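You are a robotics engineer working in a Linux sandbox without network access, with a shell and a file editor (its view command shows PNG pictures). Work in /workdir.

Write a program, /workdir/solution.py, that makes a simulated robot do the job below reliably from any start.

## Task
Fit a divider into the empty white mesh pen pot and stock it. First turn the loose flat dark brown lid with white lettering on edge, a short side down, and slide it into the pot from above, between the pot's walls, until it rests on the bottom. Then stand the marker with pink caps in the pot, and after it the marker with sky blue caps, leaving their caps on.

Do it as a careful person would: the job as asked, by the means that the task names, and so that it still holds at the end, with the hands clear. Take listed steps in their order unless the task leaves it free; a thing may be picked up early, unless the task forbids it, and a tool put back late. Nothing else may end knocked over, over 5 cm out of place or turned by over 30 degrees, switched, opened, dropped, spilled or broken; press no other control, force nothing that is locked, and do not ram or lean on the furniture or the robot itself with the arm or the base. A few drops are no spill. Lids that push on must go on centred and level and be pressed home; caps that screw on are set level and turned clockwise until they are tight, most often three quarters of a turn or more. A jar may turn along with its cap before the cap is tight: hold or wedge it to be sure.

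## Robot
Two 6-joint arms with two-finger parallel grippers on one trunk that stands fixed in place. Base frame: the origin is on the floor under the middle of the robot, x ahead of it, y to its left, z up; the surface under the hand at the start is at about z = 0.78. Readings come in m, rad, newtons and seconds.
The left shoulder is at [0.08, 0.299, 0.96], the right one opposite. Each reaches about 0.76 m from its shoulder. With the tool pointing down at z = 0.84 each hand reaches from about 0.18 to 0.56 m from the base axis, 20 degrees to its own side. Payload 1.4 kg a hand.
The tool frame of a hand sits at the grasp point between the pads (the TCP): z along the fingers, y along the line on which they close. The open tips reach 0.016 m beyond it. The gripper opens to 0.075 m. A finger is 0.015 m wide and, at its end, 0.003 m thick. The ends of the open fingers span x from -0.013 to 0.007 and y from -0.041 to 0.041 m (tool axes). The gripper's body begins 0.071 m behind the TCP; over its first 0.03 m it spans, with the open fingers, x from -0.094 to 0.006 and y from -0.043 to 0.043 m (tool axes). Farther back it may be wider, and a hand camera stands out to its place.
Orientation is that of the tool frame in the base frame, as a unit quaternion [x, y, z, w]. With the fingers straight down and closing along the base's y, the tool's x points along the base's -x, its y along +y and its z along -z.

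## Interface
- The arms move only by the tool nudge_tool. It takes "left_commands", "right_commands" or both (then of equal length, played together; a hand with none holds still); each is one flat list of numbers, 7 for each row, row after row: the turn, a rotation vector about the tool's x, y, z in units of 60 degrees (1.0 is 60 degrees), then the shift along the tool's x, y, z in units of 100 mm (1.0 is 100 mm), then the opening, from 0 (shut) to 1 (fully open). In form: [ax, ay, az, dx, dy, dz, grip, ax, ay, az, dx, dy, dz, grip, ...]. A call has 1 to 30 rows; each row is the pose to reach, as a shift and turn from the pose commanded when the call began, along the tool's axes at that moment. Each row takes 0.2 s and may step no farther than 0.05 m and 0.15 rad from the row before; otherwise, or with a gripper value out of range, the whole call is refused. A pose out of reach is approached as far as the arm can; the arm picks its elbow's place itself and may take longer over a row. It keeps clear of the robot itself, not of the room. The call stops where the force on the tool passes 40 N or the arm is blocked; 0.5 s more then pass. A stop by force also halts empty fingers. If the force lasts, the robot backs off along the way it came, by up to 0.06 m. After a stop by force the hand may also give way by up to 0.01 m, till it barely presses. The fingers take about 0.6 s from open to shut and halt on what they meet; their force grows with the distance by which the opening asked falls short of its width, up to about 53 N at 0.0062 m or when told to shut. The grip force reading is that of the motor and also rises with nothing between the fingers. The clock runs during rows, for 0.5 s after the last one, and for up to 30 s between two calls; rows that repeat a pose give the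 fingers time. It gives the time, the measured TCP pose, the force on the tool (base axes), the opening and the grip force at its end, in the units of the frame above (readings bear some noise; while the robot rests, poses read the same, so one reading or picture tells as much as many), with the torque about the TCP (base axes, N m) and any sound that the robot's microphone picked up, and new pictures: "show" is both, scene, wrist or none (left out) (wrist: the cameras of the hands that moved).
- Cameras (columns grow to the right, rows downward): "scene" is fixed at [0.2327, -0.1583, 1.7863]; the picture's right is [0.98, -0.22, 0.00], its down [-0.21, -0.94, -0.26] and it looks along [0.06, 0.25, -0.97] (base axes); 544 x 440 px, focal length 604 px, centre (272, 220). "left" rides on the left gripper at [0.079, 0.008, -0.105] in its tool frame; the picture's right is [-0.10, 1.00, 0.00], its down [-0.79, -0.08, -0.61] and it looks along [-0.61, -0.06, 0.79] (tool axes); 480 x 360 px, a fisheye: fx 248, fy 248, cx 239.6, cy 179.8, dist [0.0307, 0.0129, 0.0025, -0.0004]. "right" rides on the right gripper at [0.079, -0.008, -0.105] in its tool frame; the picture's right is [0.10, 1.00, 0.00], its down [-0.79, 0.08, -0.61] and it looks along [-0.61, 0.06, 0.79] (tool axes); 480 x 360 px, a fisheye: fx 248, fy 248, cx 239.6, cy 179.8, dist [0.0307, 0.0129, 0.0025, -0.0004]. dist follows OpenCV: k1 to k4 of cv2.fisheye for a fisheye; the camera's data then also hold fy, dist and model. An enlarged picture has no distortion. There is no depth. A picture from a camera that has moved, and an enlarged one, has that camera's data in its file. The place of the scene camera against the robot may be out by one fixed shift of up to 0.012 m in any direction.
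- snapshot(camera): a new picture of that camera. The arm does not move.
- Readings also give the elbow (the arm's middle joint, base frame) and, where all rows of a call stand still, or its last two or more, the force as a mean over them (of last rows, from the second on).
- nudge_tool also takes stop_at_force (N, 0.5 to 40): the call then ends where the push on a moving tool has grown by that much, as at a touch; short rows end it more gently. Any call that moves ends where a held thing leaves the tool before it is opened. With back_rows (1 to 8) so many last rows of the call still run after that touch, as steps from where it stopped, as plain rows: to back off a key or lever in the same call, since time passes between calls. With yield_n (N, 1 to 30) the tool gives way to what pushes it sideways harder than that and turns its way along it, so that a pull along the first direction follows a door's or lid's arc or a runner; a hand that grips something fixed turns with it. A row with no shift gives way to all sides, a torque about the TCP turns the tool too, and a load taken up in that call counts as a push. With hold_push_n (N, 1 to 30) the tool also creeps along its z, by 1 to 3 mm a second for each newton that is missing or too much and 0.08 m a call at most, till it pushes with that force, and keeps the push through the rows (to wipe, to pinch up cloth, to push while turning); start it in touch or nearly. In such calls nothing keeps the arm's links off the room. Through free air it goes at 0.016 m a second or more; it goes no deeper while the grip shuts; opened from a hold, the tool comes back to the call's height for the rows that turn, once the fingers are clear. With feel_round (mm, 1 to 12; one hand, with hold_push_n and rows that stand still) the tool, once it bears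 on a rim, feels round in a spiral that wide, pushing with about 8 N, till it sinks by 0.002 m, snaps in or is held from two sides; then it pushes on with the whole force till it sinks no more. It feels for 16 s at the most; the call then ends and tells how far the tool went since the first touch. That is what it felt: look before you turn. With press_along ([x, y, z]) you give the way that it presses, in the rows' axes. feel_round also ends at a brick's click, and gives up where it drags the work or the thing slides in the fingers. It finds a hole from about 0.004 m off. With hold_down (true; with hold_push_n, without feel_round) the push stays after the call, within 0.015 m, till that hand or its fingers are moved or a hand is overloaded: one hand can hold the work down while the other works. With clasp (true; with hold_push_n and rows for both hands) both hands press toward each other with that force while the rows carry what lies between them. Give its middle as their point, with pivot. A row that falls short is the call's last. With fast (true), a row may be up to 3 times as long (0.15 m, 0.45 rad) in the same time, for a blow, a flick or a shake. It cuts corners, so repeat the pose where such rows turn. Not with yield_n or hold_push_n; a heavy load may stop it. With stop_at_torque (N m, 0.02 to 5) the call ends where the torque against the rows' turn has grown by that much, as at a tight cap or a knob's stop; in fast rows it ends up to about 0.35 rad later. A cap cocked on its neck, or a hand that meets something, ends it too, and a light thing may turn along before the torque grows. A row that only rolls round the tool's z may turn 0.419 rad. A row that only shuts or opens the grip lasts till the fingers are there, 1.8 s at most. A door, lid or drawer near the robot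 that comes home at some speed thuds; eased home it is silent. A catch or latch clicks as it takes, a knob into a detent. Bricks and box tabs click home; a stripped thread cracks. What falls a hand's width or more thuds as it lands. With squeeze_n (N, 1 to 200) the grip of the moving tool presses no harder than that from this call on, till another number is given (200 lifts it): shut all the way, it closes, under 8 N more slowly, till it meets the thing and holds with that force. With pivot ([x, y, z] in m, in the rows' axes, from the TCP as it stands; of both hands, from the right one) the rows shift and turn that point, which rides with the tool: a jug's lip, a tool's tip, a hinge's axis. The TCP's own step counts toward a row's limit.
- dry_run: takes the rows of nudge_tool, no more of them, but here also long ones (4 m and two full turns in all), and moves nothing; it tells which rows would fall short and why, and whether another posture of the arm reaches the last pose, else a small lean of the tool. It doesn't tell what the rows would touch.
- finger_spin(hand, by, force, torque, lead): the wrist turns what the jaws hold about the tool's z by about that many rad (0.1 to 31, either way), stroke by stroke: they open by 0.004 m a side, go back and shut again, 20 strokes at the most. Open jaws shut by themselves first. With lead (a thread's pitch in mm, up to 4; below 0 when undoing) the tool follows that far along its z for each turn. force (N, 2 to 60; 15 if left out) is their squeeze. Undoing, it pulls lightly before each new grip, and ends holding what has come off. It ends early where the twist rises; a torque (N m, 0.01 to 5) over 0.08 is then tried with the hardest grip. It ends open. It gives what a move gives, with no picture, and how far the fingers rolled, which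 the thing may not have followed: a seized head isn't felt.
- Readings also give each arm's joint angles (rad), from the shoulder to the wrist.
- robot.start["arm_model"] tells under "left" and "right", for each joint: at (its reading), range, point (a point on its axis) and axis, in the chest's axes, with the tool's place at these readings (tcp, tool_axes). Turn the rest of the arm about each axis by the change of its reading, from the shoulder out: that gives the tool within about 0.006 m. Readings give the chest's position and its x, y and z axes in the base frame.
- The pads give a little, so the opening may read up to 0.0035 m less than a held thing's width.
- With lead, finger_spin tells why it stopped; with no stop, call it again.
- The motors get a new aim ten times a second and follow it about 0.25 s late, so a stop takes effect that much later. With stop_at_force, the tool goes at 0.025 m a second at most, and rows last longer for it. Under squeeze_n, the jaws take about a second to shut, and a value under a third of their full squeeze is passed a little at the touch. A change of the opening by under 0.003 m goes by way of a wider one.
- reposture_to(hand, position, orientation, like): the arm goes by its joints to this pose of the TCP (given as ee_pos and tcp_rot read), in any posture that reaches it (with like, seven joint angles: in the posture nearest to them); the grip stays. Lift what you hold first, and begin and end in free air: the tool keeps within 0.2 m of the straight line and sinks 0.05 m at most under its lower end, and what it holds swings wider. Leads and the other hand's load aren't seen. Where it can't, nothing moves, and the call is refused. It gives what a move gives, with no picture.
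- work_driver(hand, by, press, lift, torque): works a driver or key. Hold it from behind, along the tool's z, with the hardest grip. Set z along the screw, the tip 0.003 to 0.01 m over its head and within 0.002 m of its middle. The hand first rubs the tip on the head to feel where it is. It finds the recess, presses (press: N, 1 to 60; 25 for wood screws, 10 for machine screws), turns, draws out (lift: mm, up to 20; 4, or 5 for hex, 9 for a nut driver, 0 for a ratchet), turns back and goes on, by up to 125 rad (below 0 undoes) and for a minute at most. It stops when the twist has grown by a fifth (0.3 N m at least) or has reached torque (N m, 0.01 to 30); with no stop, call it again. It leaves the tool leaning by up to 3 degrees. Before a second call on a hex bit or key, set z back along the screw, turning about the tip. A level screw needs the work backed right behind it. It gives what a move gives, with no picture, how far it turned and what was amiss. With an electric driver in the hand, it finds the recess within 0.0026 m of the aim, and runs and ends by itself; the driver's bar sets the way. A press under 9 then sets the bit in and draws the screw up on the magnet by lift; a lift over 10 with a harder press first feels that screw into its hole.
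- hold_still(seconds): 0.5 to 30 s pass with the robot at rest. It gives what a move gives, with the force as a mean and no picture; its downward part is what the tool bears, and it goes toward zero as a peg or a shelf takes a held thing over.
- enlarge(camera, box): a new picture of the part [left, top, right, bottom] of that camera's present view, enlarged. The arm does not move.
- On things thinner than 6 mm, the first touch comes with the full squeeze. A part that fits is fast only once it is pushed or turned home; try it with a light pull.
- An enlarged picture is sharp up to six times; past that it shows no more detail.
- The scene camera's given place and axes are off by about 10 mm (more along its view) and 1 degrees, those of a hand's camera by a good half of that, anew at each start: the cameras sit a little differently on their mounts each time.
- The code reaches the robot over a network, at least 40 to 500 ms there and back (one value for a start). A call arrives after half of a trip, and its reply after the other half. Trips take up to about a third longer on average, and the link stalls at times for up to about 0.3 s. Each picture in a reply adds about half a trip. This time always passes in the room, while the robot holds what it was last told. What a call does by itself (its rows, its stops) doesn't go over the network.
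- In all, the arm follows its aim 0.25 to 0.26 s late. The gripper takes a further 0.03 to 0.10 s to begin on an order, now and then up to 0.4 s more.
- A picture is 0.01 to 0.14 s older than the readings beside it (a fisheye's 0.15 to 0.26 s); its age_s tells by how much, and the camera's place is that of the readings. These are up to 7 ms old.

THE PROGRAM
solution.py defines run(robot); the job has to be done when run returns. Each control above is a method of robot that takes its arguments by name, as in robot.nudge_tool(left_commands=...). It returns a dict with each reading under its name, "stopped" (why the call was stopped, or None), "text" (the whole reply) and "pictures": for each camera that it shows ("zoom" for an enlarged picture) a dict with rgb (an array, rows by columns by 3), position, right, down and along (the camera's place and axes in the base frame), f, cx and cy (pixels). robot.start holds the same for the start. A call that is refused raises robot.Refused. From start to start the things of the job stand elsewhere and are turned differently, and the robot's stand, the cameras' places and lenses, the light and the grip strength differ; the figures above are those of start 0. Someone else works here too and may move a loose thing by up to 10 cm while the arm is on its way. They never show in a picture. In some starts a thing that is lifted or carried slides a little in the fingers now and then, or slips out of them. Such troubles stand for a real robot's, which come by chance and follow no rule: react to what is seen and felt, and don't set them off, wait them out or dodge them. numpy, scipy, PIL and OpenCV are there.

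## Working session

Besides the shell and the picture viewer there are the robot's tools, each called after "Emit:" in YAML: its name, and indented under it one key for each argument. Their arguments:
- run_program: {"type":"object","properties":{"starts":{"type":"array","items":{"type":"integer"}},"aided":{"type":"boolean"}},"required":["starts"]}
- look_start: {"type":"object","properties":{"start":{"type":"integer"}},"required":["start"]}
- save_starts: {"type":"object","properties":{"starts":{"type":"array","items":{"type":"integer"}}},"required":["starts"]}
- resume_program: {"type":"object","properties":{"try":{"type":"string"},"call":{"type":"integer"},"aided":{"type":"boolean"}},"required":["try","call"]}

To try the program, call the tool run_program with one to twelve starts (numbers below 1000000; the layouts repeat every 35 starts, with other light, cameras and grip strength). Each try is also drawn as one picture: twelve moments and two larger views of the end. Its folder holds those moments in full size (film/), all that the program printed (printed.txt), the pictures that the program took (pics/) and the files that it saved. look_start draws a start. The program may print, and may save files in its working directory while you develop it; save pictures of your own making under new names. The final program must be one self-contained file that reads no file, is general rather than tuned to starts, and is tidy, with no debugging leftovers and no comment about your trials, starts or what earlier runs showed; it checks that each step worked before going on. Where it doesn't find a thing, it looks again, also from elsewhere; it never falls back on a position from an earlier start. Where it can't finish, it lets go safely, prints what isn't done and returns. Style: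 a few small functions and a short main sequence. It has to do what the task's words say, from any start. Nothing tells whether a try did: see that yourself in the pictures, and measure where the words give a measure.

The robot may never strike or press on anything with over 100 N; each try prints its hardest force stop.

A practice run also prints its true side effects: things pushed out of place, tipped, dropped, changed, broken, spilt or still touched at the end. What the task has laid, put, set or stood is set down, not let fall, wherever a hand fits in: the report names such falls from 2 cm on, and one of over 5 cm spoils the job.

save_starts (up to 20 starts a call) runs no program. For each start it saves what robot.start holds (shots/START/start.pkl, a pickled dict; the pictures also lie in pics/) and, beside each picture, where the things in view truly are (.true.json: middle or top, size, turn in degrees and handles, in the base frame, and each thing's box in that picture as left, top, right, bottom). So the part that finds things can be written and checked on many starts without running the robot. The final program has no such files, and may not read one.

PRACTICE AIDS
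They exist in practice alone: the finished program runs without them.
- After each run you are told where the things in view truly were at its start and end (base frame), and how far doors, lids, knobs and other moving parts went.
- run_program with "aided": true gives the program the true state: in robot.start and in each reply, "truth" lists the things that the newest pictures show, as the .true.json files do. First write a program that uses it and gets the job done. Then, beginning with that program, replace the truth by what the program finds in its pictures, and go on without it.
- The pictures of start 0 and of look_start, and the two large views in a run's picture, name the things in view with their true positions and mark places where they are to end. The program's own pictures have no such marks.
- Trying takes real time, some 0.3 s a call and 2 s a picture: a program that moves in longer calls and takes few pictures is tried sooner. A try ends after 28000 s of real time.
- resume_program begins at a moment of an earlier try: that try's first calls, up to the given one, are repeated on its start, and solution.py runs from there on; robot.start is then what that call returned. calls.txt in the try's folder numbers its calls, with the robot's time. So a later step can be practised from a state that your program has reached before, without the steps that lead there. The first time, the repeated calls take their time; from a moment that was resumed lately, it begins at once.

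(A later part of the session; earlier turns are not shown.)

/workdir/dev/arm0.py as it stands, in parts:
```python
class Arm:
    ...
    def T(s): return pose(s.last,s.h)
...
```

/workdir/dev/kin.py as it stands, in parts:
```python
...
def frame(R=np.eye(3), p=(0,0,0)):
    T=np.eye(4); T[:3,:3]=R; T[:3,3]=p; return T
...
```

Emit:
run_program:
  starts: [0,1,8,3]
  aided: true

```text
start 0: the program ran to its end; ended at 41 s after 30 calls; force stops 0; side effects: none; picture: runs/007_start0/film.png
truly, at the start (base frame, m): brown ink pad lid middle [0.4, -0.1, 0.786], turned -90.0 degrees; pen pot top [0.421, 0.044, 0.784], turned 61.0 degrees; pink marker middle [0.37, 0.215, 0.787], turned 0.0 degrees; sky blue marker middle [0.46, 0.235, 0.787], turned 0.0 degrees; pink brush tip cap middle [0.37, 0.262, 0.787], turned 0.0 degrees; sky blue brush tip cap middle [0.46, 0.282, 0.787], turned 0.0 degrees; pink fine tip cap middle [0.37, 0.138, 0.787], turned 180.0 degrees; sky blue fine tip cap middle [0.46, 0.158, 0.787], turned 180.0 degrees; pen pot middle [0.421, 0.044, 0.829], turned 61.0 degrees; dotted embossing plate middle [0.575, -0.475, 0.783], turned -88.0 degrees; dark green fine tip cap middle [0.609, 0.322, 0.787], turned 54.0 degrees; green card strip middle [0.59, -0.31, 0.78]; dark green marker middle [0.672, 0.278, 0.787], turned -126.0 degrees; turtle card strip middle [0.642, 0.125, 0.784]; stamp scrubber middle [0.575, 0.54, 0.786], turned -88.0 degrees; white card panel middle [0.598, -0.195, 0.78]
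truly, at the end (base frame, m): brown ink pad lid middle [0.4, -0.1, 0.786], turned -90.0 degrees; pen pot top [0.421, 0.044, 0.784], turned 61.0 degrees; pink marker middle [0.37, 0.215, 0.787], turned 0.0 degrees; sky blue marker middle [0.46, 0.235, 0.787], turned 0.0 degrees; pen pot middle [0.421, 0.044, 0.829], turned 61.0 degrees; pink fine tip cap middle [0.37, 0.138, 0.787], turned 180.0 degrees; sky blue fine tip cap middle [0.46, 0.158, 0.787], turned 180.0 degrees; pink brush tip cap middle [0.37, 0.262, 0.787], turned 0.0 degrees; light green marker middle [0.626, 0.004, 0.79], turned 157.0 degrees; sky blue brush tip cap middle [0.46, 0.282, 0.787], turned 0.0 degrees; grid paper pad middle [0.646, 0.092, 0.782], turned -92.0 degrees; turtle card strip middle [0.642, 0.125, 0.784]; pencil middle [0.35, 0.7, 0.784], turned -90.0 degrees; pencil middle [0.4, 0.7, 0.784], turned -90.0 degrees; white card panel middle [0.598, -0.195, 0.78]; dark green fine tip cap middle [0.609, 0.322, 0.787], turned 54.0 degrees
truly, parts that move: spray button slides from 0 (shut) to 6 (open) mm: -0 at the start, -0 to -0 on the way, -0 at the end
park left 2.3 [ 0.3  0.3 -1.3] [-0.1  0.4 -0.1] None [3.7, 3.0, 3.4] 0.0749
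park right 3.4 [ 0.8 -2.   0.6] [-0.4  0.5  0.2] None [4.0, -2.8, 3.0] 0.0751
pick right 8.9 [1.4 1.  5.3] [ 0.1 -1.2 -0.2] None [0.5, 0.1, 1.3] 0.0751
pick right 10.1 [1.1 0.4 2.8] [-0.  -0.1 -0.4] None [0.2, -0.4, 2.0] 0.0751
pick right 11.3 [-0.3  0.4 -1.6] [-0.2  0.4 -0.1] None [0.2, -0.4, 2.0] 0.0751
pick right 12.3 [-3.  -0.5 -4.1] [-0.   0.5  0.5] None [-1.7, 0.1, 1.0] 0.0751
pick right 13.3 [ 1.6 -0.9 -5. ] [0.1 0.4 0. ] None [6.4, 0.8, -2.8] 0.0751
pick right 14.5 [-0.7  0.   1.3] [ 0.2 -0.3 -0.1] None [3.5, -0.6, -1.5] 0.0751
pick right 15.7 [-1.5  1.4  5.4] [ 0.3 -0.5 -0.2] None [-4.1, -0.8, -0.2] 0.0751
pick right 16.7 [-1.2  0.5  0.6] [0.2 0.3 0. ] None [-3.2, -0.6, 1.4] 0.0751
pick right 17.7 [ 0.9  1.4 -0.8] [-0.1 -0.1  0.1] None [-6.3, 0.6, 1.0] 0.0751
pick right 19.3 [-0.7 -1.3 -9.2] [-0.2  0.9  0.3] None [0.6, 0.1, -2.1] 0.0751
up right 21.1 [0.6 0.4 8.8] [ 0.3 -1.1 -0.6] None [-7.1, -2.2, -3.7] 0.0751
turn right 24.9 [-2.4 -2.   0.1] [-0.2  0.6  0. ] None [-2.8, -3.0, -1.4] 0.0751
turn right 26.9 [ 2.8  1.2 -2.8] [-0.2  0.2  0.1] None [3.2, 2.0, 1.5] 0.0751
ins right 28.7 [ 0.6  0.1 -0.1] [ 0.1 -0.   0.1] None [2.8, 1.9, 1.7] 0.0751
ins right 30.3 [-5.2 -1.7  2.8] [ 0.5 -0.4  0.1] None [0.2, -0.3, -0.6] 0.0751
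ins right 31.7 [ 2.9 -0.7  1.2] [-0.2 -0.6 -0.6] None [-3.9, -1.9, -0.8] 0.0751
ins right 33.1 [-0.6  2.2 -6. ] [-0.8  0.8  1.2] None [3.7, 2.4, 0.4] 0.0751
ins right 34.5 [ 0.4 -0.6  7.5] [ 0.8 -0.4 -0.1] None [-1.8, -4.7, -2.6] 0.0751
ins right 35.9 [ 1.  -0.9 -5.9] [-0.8  0.4 -0.8] None [2.1, 2.8, 0.9] 0.0751
ins right 37.1 [-1.1 -0.3  5.3] [ 0.7 -0.6  0. ] None [-4.6, -2.4, -2.0] 0.0751
ins right 38.3 [ 3.   2.8 -2.7] [-0.4  0.4  0.2] None [3.4, 2.5, -0.4] 0.0751
ins right 39.7 [-2.  -0.3  7.5] [ 0.2 -0.3  0.3] None [1.9, 0.8, 2.2] 0.0751
ins right 41.1 [  0.    0.7 -11.6] [-0.4  0.4  0.1] None [-0.9, -0.1, -2.4] 0.0751

start 1: the program ran to its end; ended at 44 s after 30 calls; force stops 0; side effects: none; picture: runs/007_start1/film.png
truly, at the start (base frame, m): brown ink pad lid middle [0.45, -0.15, 0.786], turned -90.0 degrees; pen pot top [0.482, -0.018, 0.784], turned 4.0 degrees; pink marker middle [0.42, 0.165, 0.787], turned 0.0 degrees; sky blue marker middle [0.51, 0.185, 0.787], turned 0.0 degrees; pink fine tip cap middle [0.42, 0.088, 0.787], turned 180.0 degrees; pink brush tip cap middle [0.42, 0.212, 0.787], turned 0.0 degrees; pen pot middle [0.482, -0.018, 0.829], turned 4.0 degrees; sky blue fine tip cap middle [0.51, 0.108, 0.787], turned 180.0 degrees; sky blue brush tip cap middle [0.51, 0.232, 0.787], turned 0.0 degrees; dotted embossing plate middle [0.625, -0.525, 0.783], turned -88.0 degrees; green card strip middle [0.64, -0.36, 0.78]; dark green fine tip cap middle [0.659, 0.272, 0.787], turned 54.0 degrees; turtle card strip middle [0.692, 0.075, 0.784]
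truly, at the end (base frame, m): brown ink pad lid middle [0.45, -0.15, 0.786], turned -90.0 degrees; pen pot top [0.482, -0.018, 0.784], turned 4.0 degrees; pink marker middle [0.42, 0.165, 0.787], turned 0.0 degrees; sky blue marker middle [0.51, 0.185, 0.787], turned 0.0 degrees; pen pot middle [0.482, -0.018, 0.829], turned 4.0 degrees; pink fine tip cap middle [0.42, 0.088, 0.787], turned 180.0 degrees; sky blue fine tip cap middle [0.51, 0.108, 0.787], turned 180.0 degrees; light green marker middle [0.676, -0.046, 0.79], turned 157.0 degrees; grid paper pad middle [0.696, 0.042, 0.782], turned -92.0 degrees; turtle card strip middle [0.692, 0.075, 0.784]; pink brush tip cap middle [0.42, 0.212, 0.787], turned 0.0 degrees; sky blue brush tip cap middle [0.51, 0.232, 0.787], turned 0.0 degrees; pencil middle [0.4, 0.65, 0.784], turned -90.0 degrees; white card panel middle [0.648, -0.245, 0.78]; pencil middle [0.45, 0.65, 0.784], turned -90.0 degrees; dark green fine tip cap middle [0.659, 0.272, 0.787], turned 54.0 degrees
truly, parts that move: spray button slides from 0 (shut) to 6 (open) mm: -0 at the start, -0 to -0 on the way, -0 at the end; square punch ram slides from 0 (shut) to 8 (open) mm: -0 at the start, -0 to -0 on the way, -0 at the end
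park left 3.0 [ 1.9  0.3 -0.7] [0.2 0.5 0.1] None [4.4, 2.7, 2.8] 0.075
park right 4.3 [ 0.3  0.  -0.5] [-0.2  0.3  0.3] None [2.2, -0.6, -0.1] 0.0748
pick right 9.8 [-1.4 -3.8  2.6] [-0.4 -0.1 -0.5] None [-3.9, -0.7, -0.6] 0.0748
pick right 11.1 [5.  0.5 1.5] [ 0.1 -0.9 -0.1] None [0.5, -0.9, 1.2] 0.0748
pick right 12.4 [0.  0.8 2.8] [0.1 0.2 0.1] None [-0.6, -1.0, 1.7] 0.0748
pick right 13.7 [-2.4  0.  -2.5] [0.1 0.4 0.1] None [-4.5, -0.1, 1.1] 0.0748
pick right 15.0 [-0.4  1.4 -7.2] [0.1 0.6 0.1] None [5.1, -1.4, -1.4] 0.0748
pick right 16.3 [-0.6  1.9  0.1] [0.1 0.2 0.1] None [3.8, 0.0, -1.9] 0.0748
pick right 17.6 [ 0.  -0.2  5.6] [ 0.1 -1.  -0.2] None [-3.5, 0.9, 0.1] 0.0748
pick right 18.7 [-1.1 -2.3  0.4] [0.1 0.2 0.1] None [-3.6, -0.9, 1.0] 0.0748
pick right 19.9 [1.3 3.4 0.3] [ 0.1  0.3 -0.1] None [-4.6, 0.8, 1.2] 0.0748
pick right 21.4 [-2.3  0.9 -7.8] [ 0.1  1.  -0.2] None [0.7, 1.3, -1.5] 0.0748
up right 23.3 [ 0.1 -1.2  7.6] [ 0.2 -1.7 -0.2] None [-6.1, -0.6, -2.6] 0.0748
turn right 27.0 [ 1.3 -2.5 -5.9] [-0.5  1.5 -0. ] None [8.1, 5.1, 3.7] 0.0748
turn right 29.1 [0.5 0.1 1.2] [-0.2 -0.3  0.3] None [2.9, 1.2, 0.8] 0.0748
ins right 30.9 [-0.5  0.4  0.9] [-0.2 -0.2  0. ] None [3.5, 1.4, 0.9] 0.0748
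ins right 32.6 [-1.7 -1.   4.6] [ 0.3 -0.9 -0. ] None [-3.8, -2.5, -1.3] 0.0748
ins right 34.1 [-0.4  1.8 -1.6] [ 0.5  0.1 -0.2] None [-5.0, -0.9, -1.5] 0.0748
ins right 35.6 [-0.4 -1.2 -6.6] [-0.8  1.1  0.7] None [3.2, 0.8, 1.2] 0.0748
ins right 37.1 [-1.1 -0.1  8.1] [ 0.5 -0.9  0.3] None [-1.1, -1.9, -0.1] 0.0748
ins right 38.6 [-0.4  1.6 -7.8] [-0.3  0.8 -0.9] None [3.8, 3.0, 0.0] 0.0748
ins right 39.9 [-1.7  0.   7.9] [ 0.6 -0.8  0.1] None [-5.4, -3.4, -3.6] 0.0748
ins right 41.2 [ 2.6  0.1 -7.8] [-0.7  0.8  0.3] None [2.2, 1.4, -0.5] 0.0748
ins right 42.7 [ 1.8 -0.2 10.4] [ 0.6 -1.1 -0.1] None [2.5, 1.8, 2.9] 0.0748
ins right 44.2 [ -0.9  -1.4 -13.8] [-0.8  1.   0.1] None [-0.4, -0.5, -2.6] 0.0748

start 8: the program ran to its end; ended at 50 s after 30 calls; force stops 0; side effects: none; picture: runs/007_start8/film.png
truly, at the start (base frame, m): brown ink pad lid middle [0.4, -0.1, 0.786], turned -90.0 degrees; pen pot top [0.421, 0.054, 0.784], turned -9.0 degrees; pink marker middle [0.37, 0.215, 0.787], turned 0.0 degrees; sky blue marker middle [0.46, 0.235, 0.787], turned 0.0 degrees; pink brush tip cap middle [0.37, 0.262, 0.787], turned 0.0 degrees; pink fine tip cap middle [0.37, 0.138, 0.787], turned 180.0 degrees; sky blue brush tip cap middle [0.46, 0.282, 0.787], turned 0.0 degrees; sky blue fine tip cap middle [0.46, 0.158, 0.787], turned 180.0 degrees; pen pot middle [0.421, 0.054, 0.829], turned -9.0 degrees; dotted embossing plate middle [0.575, -0.475, 0.783], turned -88.0 degrees; dark green fine tip cap middle [0.609, 0.322, 0.787], turned 54.0 degrees; green card strip middle [0.59, -0.31, 0.78]; turtle card strip middle [0.642, 0.125, 0.784]; dark green marker middle [0.672, 0.278, 0.787], turned -126.0 degrees; grid paper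 pad middle [0.646, 0.092, 0.782], turned -92.0 degrees; light green marker middle [0.626, 0.004, 0.79], turned 157.0 degrees
truly, at the end (base frame, m): brown ink pad lid middle [0.4, -0.1, 0.786], turned -90.0 degrees; pen pot top [0.421, 0.054, 0.784], turned -9.0 degrees; pink marker middle [0.37, 0.215, 0.787], turned 0.0 degrees; sky blue marker middle [0.46, 0.235, 0.787], turned 0.0 degrees; pen pot middle [0.421, 0.054, 0.829], turned -9.0 degrees; pink fine tip cap middle [0.37, 0.138, 0.787], turned 180.0 degrees; sky blue fine tip cap middle [0.46, 0.158, 0.787], turned 180.0 degrees; light green marker middle [0.626, 0.004, 0.79], turned 157.0 degrees; pink brush tip cap middle [0.37, 0.262, 0.787], turned 0.0 degrees; sky blue brush tip cap middle [0.46, 0.282, 0.787], turned 0.0 degrees; grid paper pad middle [0.646, 0.092, 0.782], turned -92.0 degrees; turtle card strip middle [0.642, 0.125, 0.784]; pencil middle [0.35, 0.7, 0.784], turned -90.0 degrees; white card panel middle [0.598, -0.195, 0.78]; pencil middle [0.4, 0.7, 0.784], turned -90.0 degrees; dark green fine tip cap middle [0.609, 0.322, 0.787], turned 54.0 degrees
truly, parts that move: spray button slides from 0 (shut) to 6 (open) mm: -0 at the start, -0 to -0 on the way, -0 at the end; square punch ram slides from 0 (shut) to 8 (open) mm: -0 at the start, -0 to -0 on the way, -0 at the end
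park left 2.5 [0.8 1.1 1.3] [ 0.1  0.5 -0.1] None [2.3, 0.9, 1.5] 0.0752
park right 3.9 [ 1.8 -1.7  1.3] [-0.3  0.7  0.3] None [2.7, -1.9, 2.4] 0.0751
pick right 10.8 [ 1.4 -0.7  5.1] [ 0.1 -1.4  0. ] None [0.7, -0.8, 1.0] 0.0751
pick right 12.3 [0.4 1.3 0.4] [-0.  -0.1 -0.4] None [-2.6, -0.4, 1.5] 0.0751
pick right 13.8 [0.3 0.2 1.5] [-0.   0.2 -0.3] None [-0.1, -0.2, 2.3] 0.0751
pick right 15.1 [-2.7  1.  -2.8] [-0.1  0.5  0.3] None [-3.5, 0.8, 0.4] 0.0751
pick right 16.4 [-1.3 -0.9 -5.4] [-0.3  1.2  0.2] None [3.1, 0.3, -1.2] 0.0751
pick right 17.9 [ 1.2 -1.   1.3] [ 0.2 -0.3 -0. ] None [3.2, -0.7, -1.2] 0.0751
pick right 19.2 [-0.2  1.1  4.9] [ 0.4 -1.6 -0. ] None [-2.9, 0.1, 2.5] 0.0751
pick right 20.5 [-2.2  0.9 -0.9] [0.4 0.7 0. ] None [-3.3, -1.1, 1.0] 0.0751
pick right 21.8 [ 2.8  2.7 -0.6] [-0.  -0.1 -0.2] None [1.9, 0.5, 0.9] 0.0751
pick right 23.7 [ 0.   1.2 -3.5] [-0.2  1.   0.2] None [-3.1, -0.4, -0.4] 0.0751
up right 25.9 [-0.7 -2.6  2.9] [ 0.3 -0.9 -0.5] None [-5.9, -2.3, -2.7] 0.0751
turn right 29.8 [-2.7 -1.5 -0.6] [-0.2  0.8 -0.1] None [-4.4, -3.4, -1.7] 0.0751
turn right 32.1 [ 0.9  1.1 -3.2] [-0.5 -0.   0.2] None [3.2, 1.5, 1.4] 0.0751
ins right 34.2 [ 0.2 -0.3 -0. ] [-0.3  0.   0.2] None [2.2, 2.0, 1.0] 0.0751
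ins right 36.1 [-0.4 -0.4  5.8] [ 0.8 -0.9  0.2] None [-4.7, -3.5, -2.2] 0.0751
ins right 37.8 [ 0.1 -2.7  0.9] [-0.  -0.1 -0.5] None [-4.1, -2.5, -1.2] 0.0751
ins right 39.5 [ -0.7   3.3 -10.1] [-0.9  1.2  0.9] None [3.9, 3.1, 0.8] 0.0751
ins right 41.2 [0.1 0.5 8.1] [ 0.8 -0.7 -0.1] None [0.1, -0.3, 1.0] 0.0751
ins right 42.9 [ 2.6 -0.2 -5.7] [-0.6  0.5 -1.1] None [2.8, 2.8, 0.2] 0.0751
ins right 44.4 [-1.3 -1.3  8.3] [ 0.9 -0.9  0.2] None [-5.4, -4.6, -2.4] 0.0751
ins right 45.9 [ 0.2  0.5 -7.5] [-0.7  0.9  0.5] None [3.6, 3.7, 0.6] 0.0751
ins right 47.7 [-0.4  0.1 12.4] [ 0.5 -0.6  0.4] None [-0.3, -0.1, 2.1] 0.0751
ins right 49.4 [  0.4   0.2 -15.5] [-0.7  0.5 -0. ] None [-0.7, 0.2, -2.1] 0.0751

start 3: the program ran to its end; ended at 57 s after 30 calls; force stops 0; side effects: none; picture: runs/007_start3/film.png
truly, at the start (base frame, m): brown ink pad lid middle [0.45, -0.15, 0.786], turned -90.0 degrees; pen pot top [0.487, 0.001, 0.784], turned -75.0 degrees; pink marker middle [0.42, 0.165, 0.787], turned 0.0 degrees; sky blue marker middle [0.51, 0.185, 0.787], turned 0.0 degrees; pink fine tip cap middle [0.42, 0.088, 0.787], turned 180.0 degrees; pink brush tip cap middle [0.42, 0.212, 0.787], turned 0.0 degrees; pen pot middle [0.487, 0.001, 0.829], turned -75.0 degrees; sky blue fine tip cap middle [0.51, 0.108, 0.787], turned 180.0 degrees; sky blue brush tip cap middle [0.51, 0.232, 0.787], turned 0.0 degrees; dotted embossing plate middle [0.625, -0.525, 0.783], turned -88.0 degrees; green card strip middle [0.64, -0.36, 0.78]; dark green fine tip cap middle [0.659, 0.272, 0.787], turned 54.0 degrees
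truly, at the end (base frame, m): brown ink pad lid middle [0.45, -0.15, 0.786], turned -90.0 degrees; pen pot top [0.487, 0.001, 0.784], turned -75.0 degrees; pink marker middle [0.42, 0.165, 0.787], turned 0.0 degrees; sky blue marker middle [0.51, 0.185, 0.787], turned 0.0 degrees; pen pot middle [0.487, 0.001, 0.829], turned -75.0 degrees; pink fine tip cap middle [0.42, 0.088, 0.787], turned 180.0 degrees; sky blue fine tip cap middle [0.51, 0.108, 0.787], turned 180.0 degrees; light green marker middle [0.676, -0.046, 0.79], turned 157.0 degrees; pink brush tip cap middle [0.42, 0.212, 0.787], turned 0.0 degrees; grid paper pad middle [0.696, 0.042, 0.782], turned -92.0 degrees; turtle card strip middle [0.692, 0.075, 0.784]; sky blue brush tip cap middle [0.51, 0.232, 0.787], turned 0.0 degrees; pencil middle [0.4, 0.65, 0.784], turned -90.0 degrees; white card panel middle [0.648, -0.245, 0.78]; pencil middle [0.45, 0.65, 0.784], turned -90.0 degrees; dark green fine tip cap middle [0.659, 0.272, 0.787], turned 54.0 degrees
truly, parts that move: spray button slides from 0 (shut) to 6 (open) mm: -0 at the start, -0 to -0 on the way, -0 at the end; square punch ram slides from 0 (shut) to 8 (open) mm: -0 at the start, -0 to -0 on the way, -0 at the end
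park left 3.2 [-0.1 -1.8 -1.1] [-0.1  0.5  0. ] None [3.4, 2.2, 2.7] 0.075
park right 4.7 [ 1.3 -0.5  1.4] [-0.1  0.4  0.6] None [5.3, -1.7, 3.9] 0.0751
pick right 12.7 [ 1.4 -4.4  2.8] [-0.4 -0.6 -0.4] None [-0.5, -0.4, -0.2] 0.0751
pick right 14.4 [2.  1.3 2. ] [-0.  -0.9  0.1] None [-1.4, -1.5, 0.7] 0.0751
pick right 16.1 [-0.6  2.2  0.4] [0.1 0.2 0.1] None [-1.2, -0.1, 1.1] 0.0751
pick right 17.9 [-3.6  0.3 -3. ] [0.2 0.7 0. ] None [-5.3, 1.6, 1.0] 0.0751
pick right 19.6 [-1.8  0.9 -6.9] [ 0.1  1.1 -0. ] None [4.1, -0.5, -2.0] 0.0751
pick right 21.3 [3.1 0.7 0.4] [ 0.1 -0.  -0.2] None [3.8, 0.5, -0.9] 0.0751
pick right 22.9 [1.3 0.2 7.7] [-0.  -1.6 -0.1] None [-4.0, 0.7, 1.5] 0.0751
pick right 24.4 [-2.5 -0.7 -0.5] [0.1 0.7 0.1] None [-3.6, 0.3, 1.1] 0.0751
pick right 25.9 [ 0.3  2.8 -1.4] [ 0.1 -0.3  0.1] None [-4.0, 0.6, 0.9] 0.0751
pick right 28.1 [ -0.9  -2.5 -10. ] [0.1 1.4 0. ] None [0.5, 0.3, -2.4] 0.0751
up right 30.4 [-0.1 -2.5  9.1] [ 0.3 -1.5 -0.9] None [-7.8, -1.3, -2.8] 0.0751
turn right 34.3 [ 0.4 -0.4 -7.9] [-0.6  1.3  0.3] None [2.7, 1.6, 0.4] 0.0751
turn right 36.9 [-0.3  2.   3. ] [-0.2 -0.3  0.3] None [4.4, 2.0, 1.2] 0.0751
ins right 39.2 [-0.6  0.1  1.7] [-0.2 -0.1  0.1] None [3.5, 1.8, 0.2] 0.0751
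ins right 41.3 [-1.2 -0.8  6.5] [ 0.7 -1.   0.2] None [-3.8, -2.9, -0.9] 0.0751
ins right 43.3 [-1.1 -0.  -1.5] [-0.1 -0.1 -0.6] None [-4.4, -1.1, -1.6] 0.0751
ins right 45.2 [ 3.3  0.  -5.8] [-0.5  1.2  0.9] None [3.7, 2.2, 0.0] 0.0751
ins right 47.1 [-4.4 -1.6 -1.4] [-0.3 -0.  -0.1] None [-1.6, -1.9, -2.3] 0.0751
ins right 49.1 [ 3.5  3.8 -2.1] [ 0.5  0.4 -0.5] None [3.0, 1.9, 1.7] 0.0751
ins right 50.9 [-2.6 -1.7  8.6] [ 0.8 -1.4  0. ] None [-4.9, -2.3, -1.3] 0.0751
ins right 52.6 [ 1.5  1.6 -6.5] [-0.8  1.   0.1] None [5.0, 2.8, 1.1] 0.0751
ins right 54.5 [-0.9 -0.7 13. ] [ 0.6 -0.9  0.1] None [-0.7, 0.5, 2.2] 0.0751
ins right 56.6 [ -2.   -0.5 -14.2] [-0.9  1.   0.2] None [-3.4, -3.3, -3.0] 0.0751
```

```bash
cd /workdir && cat > dev/cam.py <<'E'
import cv2, numpy as np
from kin import *
def cam_pose(pic):
    return frame(Rot.from_matrix(np.c_[pic['right'],pic['down'],pic['along']]).as_matrix(),pic['position'])
def project(pic,P,C=None):
    C=cam_pose(pic) if C is None else C
    c=(np.asarray(P)-C[:3,3])@C[:3,:3]
    r=np.hypot(c[...,0],c[...,1])+1e-12
    if 'dist' in pic:
        a=np.arctan2(r,c[...,2]); k=a*np.polyval(np.r_[pic['dist'][::-1],1],a*a)/r
    else: k=1/np.maximum(c[...,2],1e-6)
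    return c[...,:2]*k[...,None]*pic['f']+[pic['cx'],pic['cy']]
def rays(pic,uv,C=None):
    C=cam_pose(pic) if C is None else C
    m=(np.asarray(uv,float)-[pic['cx'],pic['cy']])/pic['f']
    if 'dist' in pic:
        r=np.linalg.norm(m,axis=-1)+1e-12; a=r.copy()
        for i in range(8): a=r/np.polyval(np.r_[pic['dist'][::-1],1],a*a)
        d=np.concatenate([m*(np.sin(a)/r)[...,None],np.cos(a)[...,None]],-1)
    else: d=np.concatenate([m,np.ones(m.shape[:-1]+(1,))],-1)
    return d@C[:3,:3].T
def onplane(pic,uv,z,C=None):
    C=cam_pose(pic) if C is None else C
    d=rays(pic,uv,C); return C[:3,3]+d*((z-C[2,3])/d[...,2])[...,None]
def ortho(pic,x0,x1,y0,y1,z,res,C=None):
    X,Y=np.meshgrid(np.arange(x0,x1,res),np.arange(y0,y1,res))
    uv=project(pic,np.dstack([X,Y,0*X+z]),C).astype(np.float32)
    h,w=pic['rgb'].shape[:2]
    ok=(uv[...,0]>1)&(uv[...,0]<w-2)&(uv[...,1]>1)&(uv[...,1]<h-2)
    return cv2.remap(pic['rgb'],uv[...,0],uv[...,1],cv2.INTER_LINEAR),ok
def nudge(T,v,about=None):
    p=T[:3,3] if about is None else about; R=Rot.from_rotvec(v[3:]).as_matrix()
    return frame(R,p-R@p+v[:3])@T
E
cat > dev/reg.py <<'E'
from cam import *
import pickle
def hp(im):
    g=np.log(im.astype(np.float32).mean(2)+20)
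    return cv2.GaussianBlur(g,(0,0),1.)-cv2.GaussianBlur(g,(0,0),6)
def register(pic,M,okM,ext,C=None,res=.001,reaches=(45,8,3)):
    C=cam_pose(pic) if C is None else C; H=hp(M)
    for reach in reaches:
        O,ok=ortho(pic,*ext,.78,res,C); ok&=O.max(2)>45; G=hp(O); P=[];U=[]; s=20
        for y in range(s+reach,G.shape[0]-s-reach,20):
            for x in range(s+reach,G.shape[1]-s-reach,20):
                if not ok[y-s:y+s+1,x-s:x+s+1].all() or not okM[y-s:y+s+1,x-s:x+s+1].all(): continue
                c=cv2.matchTemplate(H[y-s-reach:y+s+reach+1,x-s-reach:x+s+reach+1],G[y-s:y+s+1,x-s:x+s+1],cv2.TM_CCOEFF_NORMED)
                j,i=np.unravel_index(c.argmax(),c.shape)
                if c.max()<.55 or min(i,j)==0 or max(i,j)==2*reach: continue
                sub=lambda a,b,d:(a-d)/(2*(a-2*b+d))
                dx=i-reach+sub(*c[j,i-1:i+2]); dy=j-reach+sub(*c[j-1:j+2,i])
                p=np.array([ext[0]+x*res,ext[2]+y*res,.78]); U.append(project(pic,p,C)); P.append(p+[dx*res,dy*res,0])
        if len(P)<10: return None,0,0
        P=np.array(P);U=np.array(U); v=np.zeros(6)
        for sc in (8,3,1,.4):
            v=least_squares(lambda v:(project(pic,P,nudge(C,v))-U).ravel(),v,loss='cauchy',f_scale=sc,x_scale=[1,1,1,5,5,5]).x
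        C=nudge(C,v); e=np.linalg.norm(project(pic,P,C)-U,axis=1)
    return C,int((e<1).sum()),np.median(e)
E
cat > /tmp/t.py <<'E'
import sys,json; sys.path.insert(0,'/workdir/dev')
from reg import *
np.set_printoptions(precision=1,suppress=True,linewidth=200)
L=pickle.load(open('/workdir/runs/007_start0/log.pkl','rb'))
sc=[r for t,r in L if t=='scene'][0]['pictures']['scene']
ext=(.24,.75,-.4,.45)
O,ok=ortho(sc,*ext,.78,.001)
for t,r in L:
    if t=='quad':
        o,k=ortho(r['pictures']['zoom'],*ext,.78,.001); O[k]=o[k]
cv2.imwrite('/tmp/a.png',O[::-1,:,::-1])
pickle.dump((O,ok,ext),open('/workdir/dev/map0.pkl','wb'))
for s in (0,1,8,3):
    L=pickle.load(open(f'/workdir/runs/007_start{s}/log.pkl','rb'))
    lid=np.array([t for t in L[0][1]['truth'] if t['name'].startswith('brown')][0]['centre']); sh=lid-[.4,-.1,.786]
    e2=(ext[0]+sh[0],ext[1]+sh[0]-1e-6,ext[2]+sh[1],ext[3]+sh[1]-1e-6); prev=None
    print('start',s)
    for t,r in L:
        if t in('pick','turn','ins'):
            pic=r['pictures']['right']; C0=cam_pose(pic); T=frame(Rot.from_quat(r['right_tcp_rot']).as_matrix(),r['right_ee_pos'])
            C,n,e=register(pic,O,ok,e2,C=None if prev is None else prev@C0)
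            if C is None: print(t,'fail'); continue
            E=C@np.linalg.inv(C0); Tt=E@T
            if n>15: prev=E
            print(t,np.array(r['right_ee_pos'])*1000,'tcp err',(Tt[:3,3]-T[:3,3])*1000,'rot',np.degrees(Rot.from_matrix(E[:3,:3]).as_rotvec()),n,round(e,2))
E
python3 /tmp/t.py
```

```text
start 0
pick [ 401.4 -139.   931.3] tcp err [10.1  1.6  7.7] rot [ 0.7 -3.7 -1.5] 198 0.19
pick [ 401.1 -139.6  878.8] tcp err [9.6 2.  6.3] rot [ 0.7 -3.7 -1.4] 156 0.13
pick [ 399.7 -139.6  834.4] tcp err [9.8 1.6 5.3] rot [ 0.8 -3.7 -1.4] 108 0.12
pick [ 417.  -140.5  831.9] tcp err [9.8 3.  5. ] rot [ 0.7 -3.7 -1.3] 111 0.12
pick [ 401.6 -140.9  831. ] tcp err [10.6  1.2  4.9] rot [ 0.8 -3.6 -1.5] 116 0.13
pick [ 379.3 -140.   837.3] tcp err [9.6 1.2 5.4] rot [ 0.9 -3.6 -1.5] 114 0.11
pick [ 398.5 -138.6  841.4] tcp err [9.5 2.2 5.6] rot [ 0.9 -3.7 -1.4] 119 0.12
pick [ 398.8 -119.5  836.6] tcp err [9.4 2.3 6. ] rot [ 1.  -3.6 -1.4] 122 0.13
pick [ 400.9 -138.6  835.2] tcp err [9.5 3.1 5.6] rot [ 0.9 -3.6 -1.6] 113 0.13
pick [ 399.3 -141.3  916.8] tcp err [9.7 3.3 6.7] rot [ 0.6 -3.7 -1.3] 182 0.18
turn [360.7 -13.2 989.1] tcp err [ 5.8 14.9  7.3] rot [ 3.9 -3.1 -1.6] 291 0.15
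turn [365.9 -10.  986.2] tcp err [ 4.  13.4 13.8] rot [ 4.2 -2.6 -1.1] 214 0.18
ins [363.7 -11.1 988.9] tcp err [ 1.9 10.1 15.5] rot [ 4.8 -2.3 -0.6] 145 0.26
ins [415.8  42.3 991.8] tcp err [ 2.1 13.1 17.1] rot [ 4.4 -2.4 -0.4] 129 0.15
ins [486.  -21.9 990.2] tcp err [ 7.3  7.  14.7] rot [ 4.3 -3.  -0.6] 125 0.29
ins [420.4  46.2 983. ] tcp err [ 2.6 12.3 13.7] rot [ 4.6 -2.3 -0.5] 172 0.28
ins [359.3 108.6 996.5] tcp err [-2.1 15.7 15.3] rot [ 5.  -1.7 -0.2] 102 0.17
ins [422.   43.1 983.1] tcp err [ 2.7 12.2 14. ] rot [ 4.7 -2.4 -0.6] 167 0.28
ins [441.6  64.4 994.3] tcp err [ 1.9 14.4 16.7] rot [ 4.5 -2.4 -0.4] 106 0.12
ins [424.   46.8 986.3] tcp err [ 2.1 12.8 14.5] rot [ 4.8 -2.4 -0.4] 164 0.27
ins [419.   43.7 936.5] tcp err [ 2.7 12.9 17.6] rot [ 4.3 -2.4 -0.4] 120 0.18
ins [421.   44.7 977.4] tcp err [ 2.5 12.4 14.6] rot [ 4.7 -2.4 -0.6] 162 0.25
start 1
pick [ 448.6 -193.8  928.6] tcp err [11.9 -3.   9.7] rot [-0.8 -0.2  0.1] 179 0.16
pick [ 455.  -189.5  877.5] tcp err [12.3 -3.3  9.3] rot [-0.6 -0.2  0. ] 125 0.1
pick [ 450.  -189.2  838.8] tcp err [12.5 -3.1  7.9] rot [-0.6 -0.1  0.1] 103 0.08
pick [ 467.6 -190.   833.5] tcp err [12.8 -2.6  7.8] rot [-0.6 -0.2  0. ] 108 0.1
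pick [ 449.6 -188.6  828.8] tcp err [12.6 -3.   7.3] rot [-0.5 -0.   0.1] 96 0.11
pick [ 429.4 -188.1  836.1] tcp err [11.7 -3.1  7.3] rot [-0.5 -0.1  0.1] 107 0.09
pick [ 450.  -190.2  841.6] tcp err [12.1 -1.3  8.2] rot [-0.6 -0.2  0.3] 106 0.1
pick [ 448.9 -172.3  836.4] tcp err [12.  -2.7  7.9] rot [-0.5 -0.1  0.1] 101 0.08
pick [ 451.3 -186.6  836.3] tcp err [12.  -0.6  7.8] rot [-0.5 -0.2  0.4] 109 0.09
pick [ 447.7 -189.1  918.2] tcp err [12.  -0.7  9.4] rot [-0.7 -0.2  0.4] 172 0.19
turn [416.8 -64.9 983.1] tcp err [11.5 -0.2 10.4] rot [-0.1 -1.3 -0.5] 311 0.15
turn [416.  -62.3 990.2] tcp err [ 8.9 -1.8 10.3] rot [ 0.1 -1.1 -0.6] 241 0.15
ins [415.  -62.  989.9] tcp err [ 7.1 -2.9  8. ] rot [ 0.2 -1.  -0.5] 155 0.13
ins [480.3 -19.  993.6] tcp err [ 7.5 -1.3  5.4] rot [ 0.6 -1.  -0.4] 156 0.33
ins [531.6 -91.  987.4] tcp err [10.1 -3.   5.5] rot [ 0.7 -0.7 -0.5] 110 0.25
ins [481.6 -19.2 982.4] tcp err [ 8.9 -1.4  6.9] rot [ 0.2 -1.  -0.4] 126 0.15
ins [430.9  56.7 997.1] tcp err [ 6.6 -0.5  4. ] rot [ 0.7 -1.1 -0.4] 158 0.31
ins [481.6 -16.4 981.2] tcp err [7.8 0.5 7.3] rot [ 0.1 -0.9 -0.4] 127 0.12
ins [505.2  -1.3 996.9] tcp err [ 8.5 -0.6  4.6] rot [ 0.7 -0.9 -0.3] 146 0.3
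ins [484.6 -17.9 981.2] tcp err [7.6 0.8 7.4] rot [ 0.1 -0.9 -0.3] 131 0.15
ins [483.8 -18.2 939.4] tcp err [ 7.7 -0.   7.8] rot [-0.1 -0.7 -0.4] 106 0.13
ins [481.1 -19.4 975.2] tcp err [ 8.7 -0.4  7.5] rot [ 0.1 -1.  -0.4] 126 0.14
start 8
pick [ 401.4 -140.7  931.1] tcp err [19.  -6.  12.7] rot [-1.5 -0.5 -0.9] 172 0.19
pick [ 400.4 -138.7  876.4] tcp err [19.3 -6.5 12.6] rot [-1.4 -0.6 -0.9] 136 0.15
pick [ 400.3 -139.8  837.5] tcp err [19.1 -5.  10. ] rot [-1.4 -0.4 -0.7] 113 0.17
pick [ 417.3 -139.   833.2] tcp err [19.3 -3.9 10.2] rot [-1.4 -0.4 -0.6] 106 0.13
pick [ 398.7 -140.9  830.6] tcp err [19.2 -4.5  9.5] rot [-1.4 -0.4 -0.6] 106 0.14
pick [ 381.2 -141.   837.3] tcp err [19.1 -6.4 10. ] rot [-1.4 -0.4 -0.8] 125 0.17
pick [ 399.8 -138.9  840.9] tcp err [19.1 -6.  10.6] rot [-1.4 -0.5 -0.9] 115 0.15
pick [ 397.8 -119.1  835.1] tcp err [19.8 -5.7 10.1] rot [-1.5 -0.4 -0.8] 115 0.15
pick [ 402.8 -137.3  835.4] tcp err [18.8 -4.5 10. ] rot [-1.4 -0.4 -0.6] 110 0.15
pick [ 400.  -138.8  922.5] tcp err [19.2 -5.1  9.4] rot [-1.4 -0.6 -1.1] 163 0.19
turn [361.2  -3.5 988.4] tcp err [ 7.9  5.3 15.8] rot [ 0.3 -0.9 -0.8] 262 0.27
turn [364.8  -0.9 985.8] tcp err [ 4.3  2.  13.4] rot [ 0.5 -0.5 -0.6] 198 0.29
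ins [364.1  -2.3 989. ] tcp err [2.2 0.1 9.8] rot [ 0.8 -0.2 -0.2] 121 0.31
ins [420.6  53.6 994.8] tcp err [1.2 1.1 7.6] rot [ 1.2 -0.4 -0.3] 143 0.35
ins [484.1 -13.  989.9] tcp err [ 5.9 -1.9  6.8] rot [ 1.4 -0.2 -0.3] 103 0.37
ins [420.3  57.3 978.9] tcp err [2.9 1.6 7.9] rot [ 0.9 -0.3 -0.4] 149 0.29
ins [358.1 118.8 997.1] tcp err [0.5 3.3 8.8] rot [ 0.7 -0.5 -0.3] 126 0.24
ins [423.6  53.8 983.3] tcp err [1.9 2.7 8.2] rot [ 0.9 -0.4 -0.5] 138 0.28
ins [441.1  73.7 997.3] tcp err [2.3 3.6 9.4] rot [ 0.8 -0.5 -0.3] 125 0.2
ins [421.2  54.5 981.5] tcp err [1.8 2.6 8.3] rot [ 0.9 -0.3 -0.4] 141 0.27
ins [420.6  54.1 941.4] tcp err [2.7 2.6 9.6] rot [ 0.6 -0.3 -0.2] 111 0.23
ins [421.4  54.2 973.5] tcp err [3.3 1.6 7.9] rot [ 0.9 -0.2 -0.3] 136 0.28
start 3
pick [ 451.4 -194.4  928.8] tcp err [13.5 -0.2  2.6] rot [-1.3  0.9 -2.1] 182 0.13
pick [ 452.  -188.7  878. ] tcp err [13.6 -0.4  1. ] rot [-1.4  0.9 -2.1] 140 0.11
pick [ 449.4 -187.8  836.4] tcp err [14.2  0.1  0.2] rot [-1.3  0.9 -2.1] 113 0.1
pick [ 466.4 -189.7  833. ] tcp err [14.3  2.   0.2] rot [-1.3  0.9 -1.9] 113 0.11
pick [ 448.2 -189.1  829.1] tcp err [13.5  1.6 -1.1] rot [-1.3  1.  -1.9] 104 0.12
pick [ 433.1 -189.3  836.4] tcp err [13.6  1.9  0.1] rot [-1.2  0.9 -1.8] 121 0.11
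pick [ 451.3 -189.8  843.7] tcp err [13.7  1.7  0.5] rot [-1.1  0.9 -1.9] 120 0.12
pick [ 447.5 -170.7  835.5] tcp err [14.1  0.3  0.3] rot [-1.3  0.9 -2.1] 116 0.12
pick [ 450.3 -187.2  834.6] tcp err [13.9  2.5  0.1] rot [-1.2  0.9 -1.9] 111 0.11
pick [ 449.1 -192.5  916. ] tcp err [13.3  1.6  1.7] rot [-1.4  0.9 -1.8] 179 0.14
turn [422.  -45.5 981.1] tcp err [9.3 2.3 3.9] rot [ 0.4 -0.4 -2.6] 318 0.16
turn [421.3 -43.1 992. ] tcp err [9.4 1.9 3.8] rot [ 1.2  0.1 -2.3] 239 0.12
ins [421.  -45.  990.7] tcp err [8.5 2.7 3.2] rot [ 1.7  0.5 -1.7] 152 0.13
ins [485.8   0.2 995.5] tcp err [9.8 5.4 2.8] rot [ 1.9  0.5 -1.5] 127 0.15
ins [537.8 -72.6 987.5] tcp err [12.4  1.6 -0.2] rot [ 2.2  0.7 -1.8] 115 0.3
ins [490.3   1.  983.2] tcp err [10.6  4.2  2.2] rot [ 1.6  0.6 -1.8] 138 0.16
ins [430.7  73.  987.6] tcp err [8.7 5.9 1.5] rot [ 1.8  0.4 -1.5] 126 0.12
ins [490.5   4.8 986.9] tcp err [10.1  5.2  2.4] rot [ 1.7  0.6 -1.7] 128 0.12
ins [508.9  16.6 997.6] tcp err [10.5  4.9  1.2] rot [ 2.1  0.6 -1.6] 123 0.24
ins [488.5   2.6 982.5] tcp err [10.   5.5  1.7] rot [ 1.6  0.6 -1.6] 136 0.16
ins [486.1   0.3 942. ] tcp err [9.6 6.  2. ] rot [ 1.7  0.6 -1.6] 106 0.16
ins [485.    0.5 974.8] tcp err [10.   5.1  1. ] rot [ 1.8  0.3 -1.7] 125 0.12
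```

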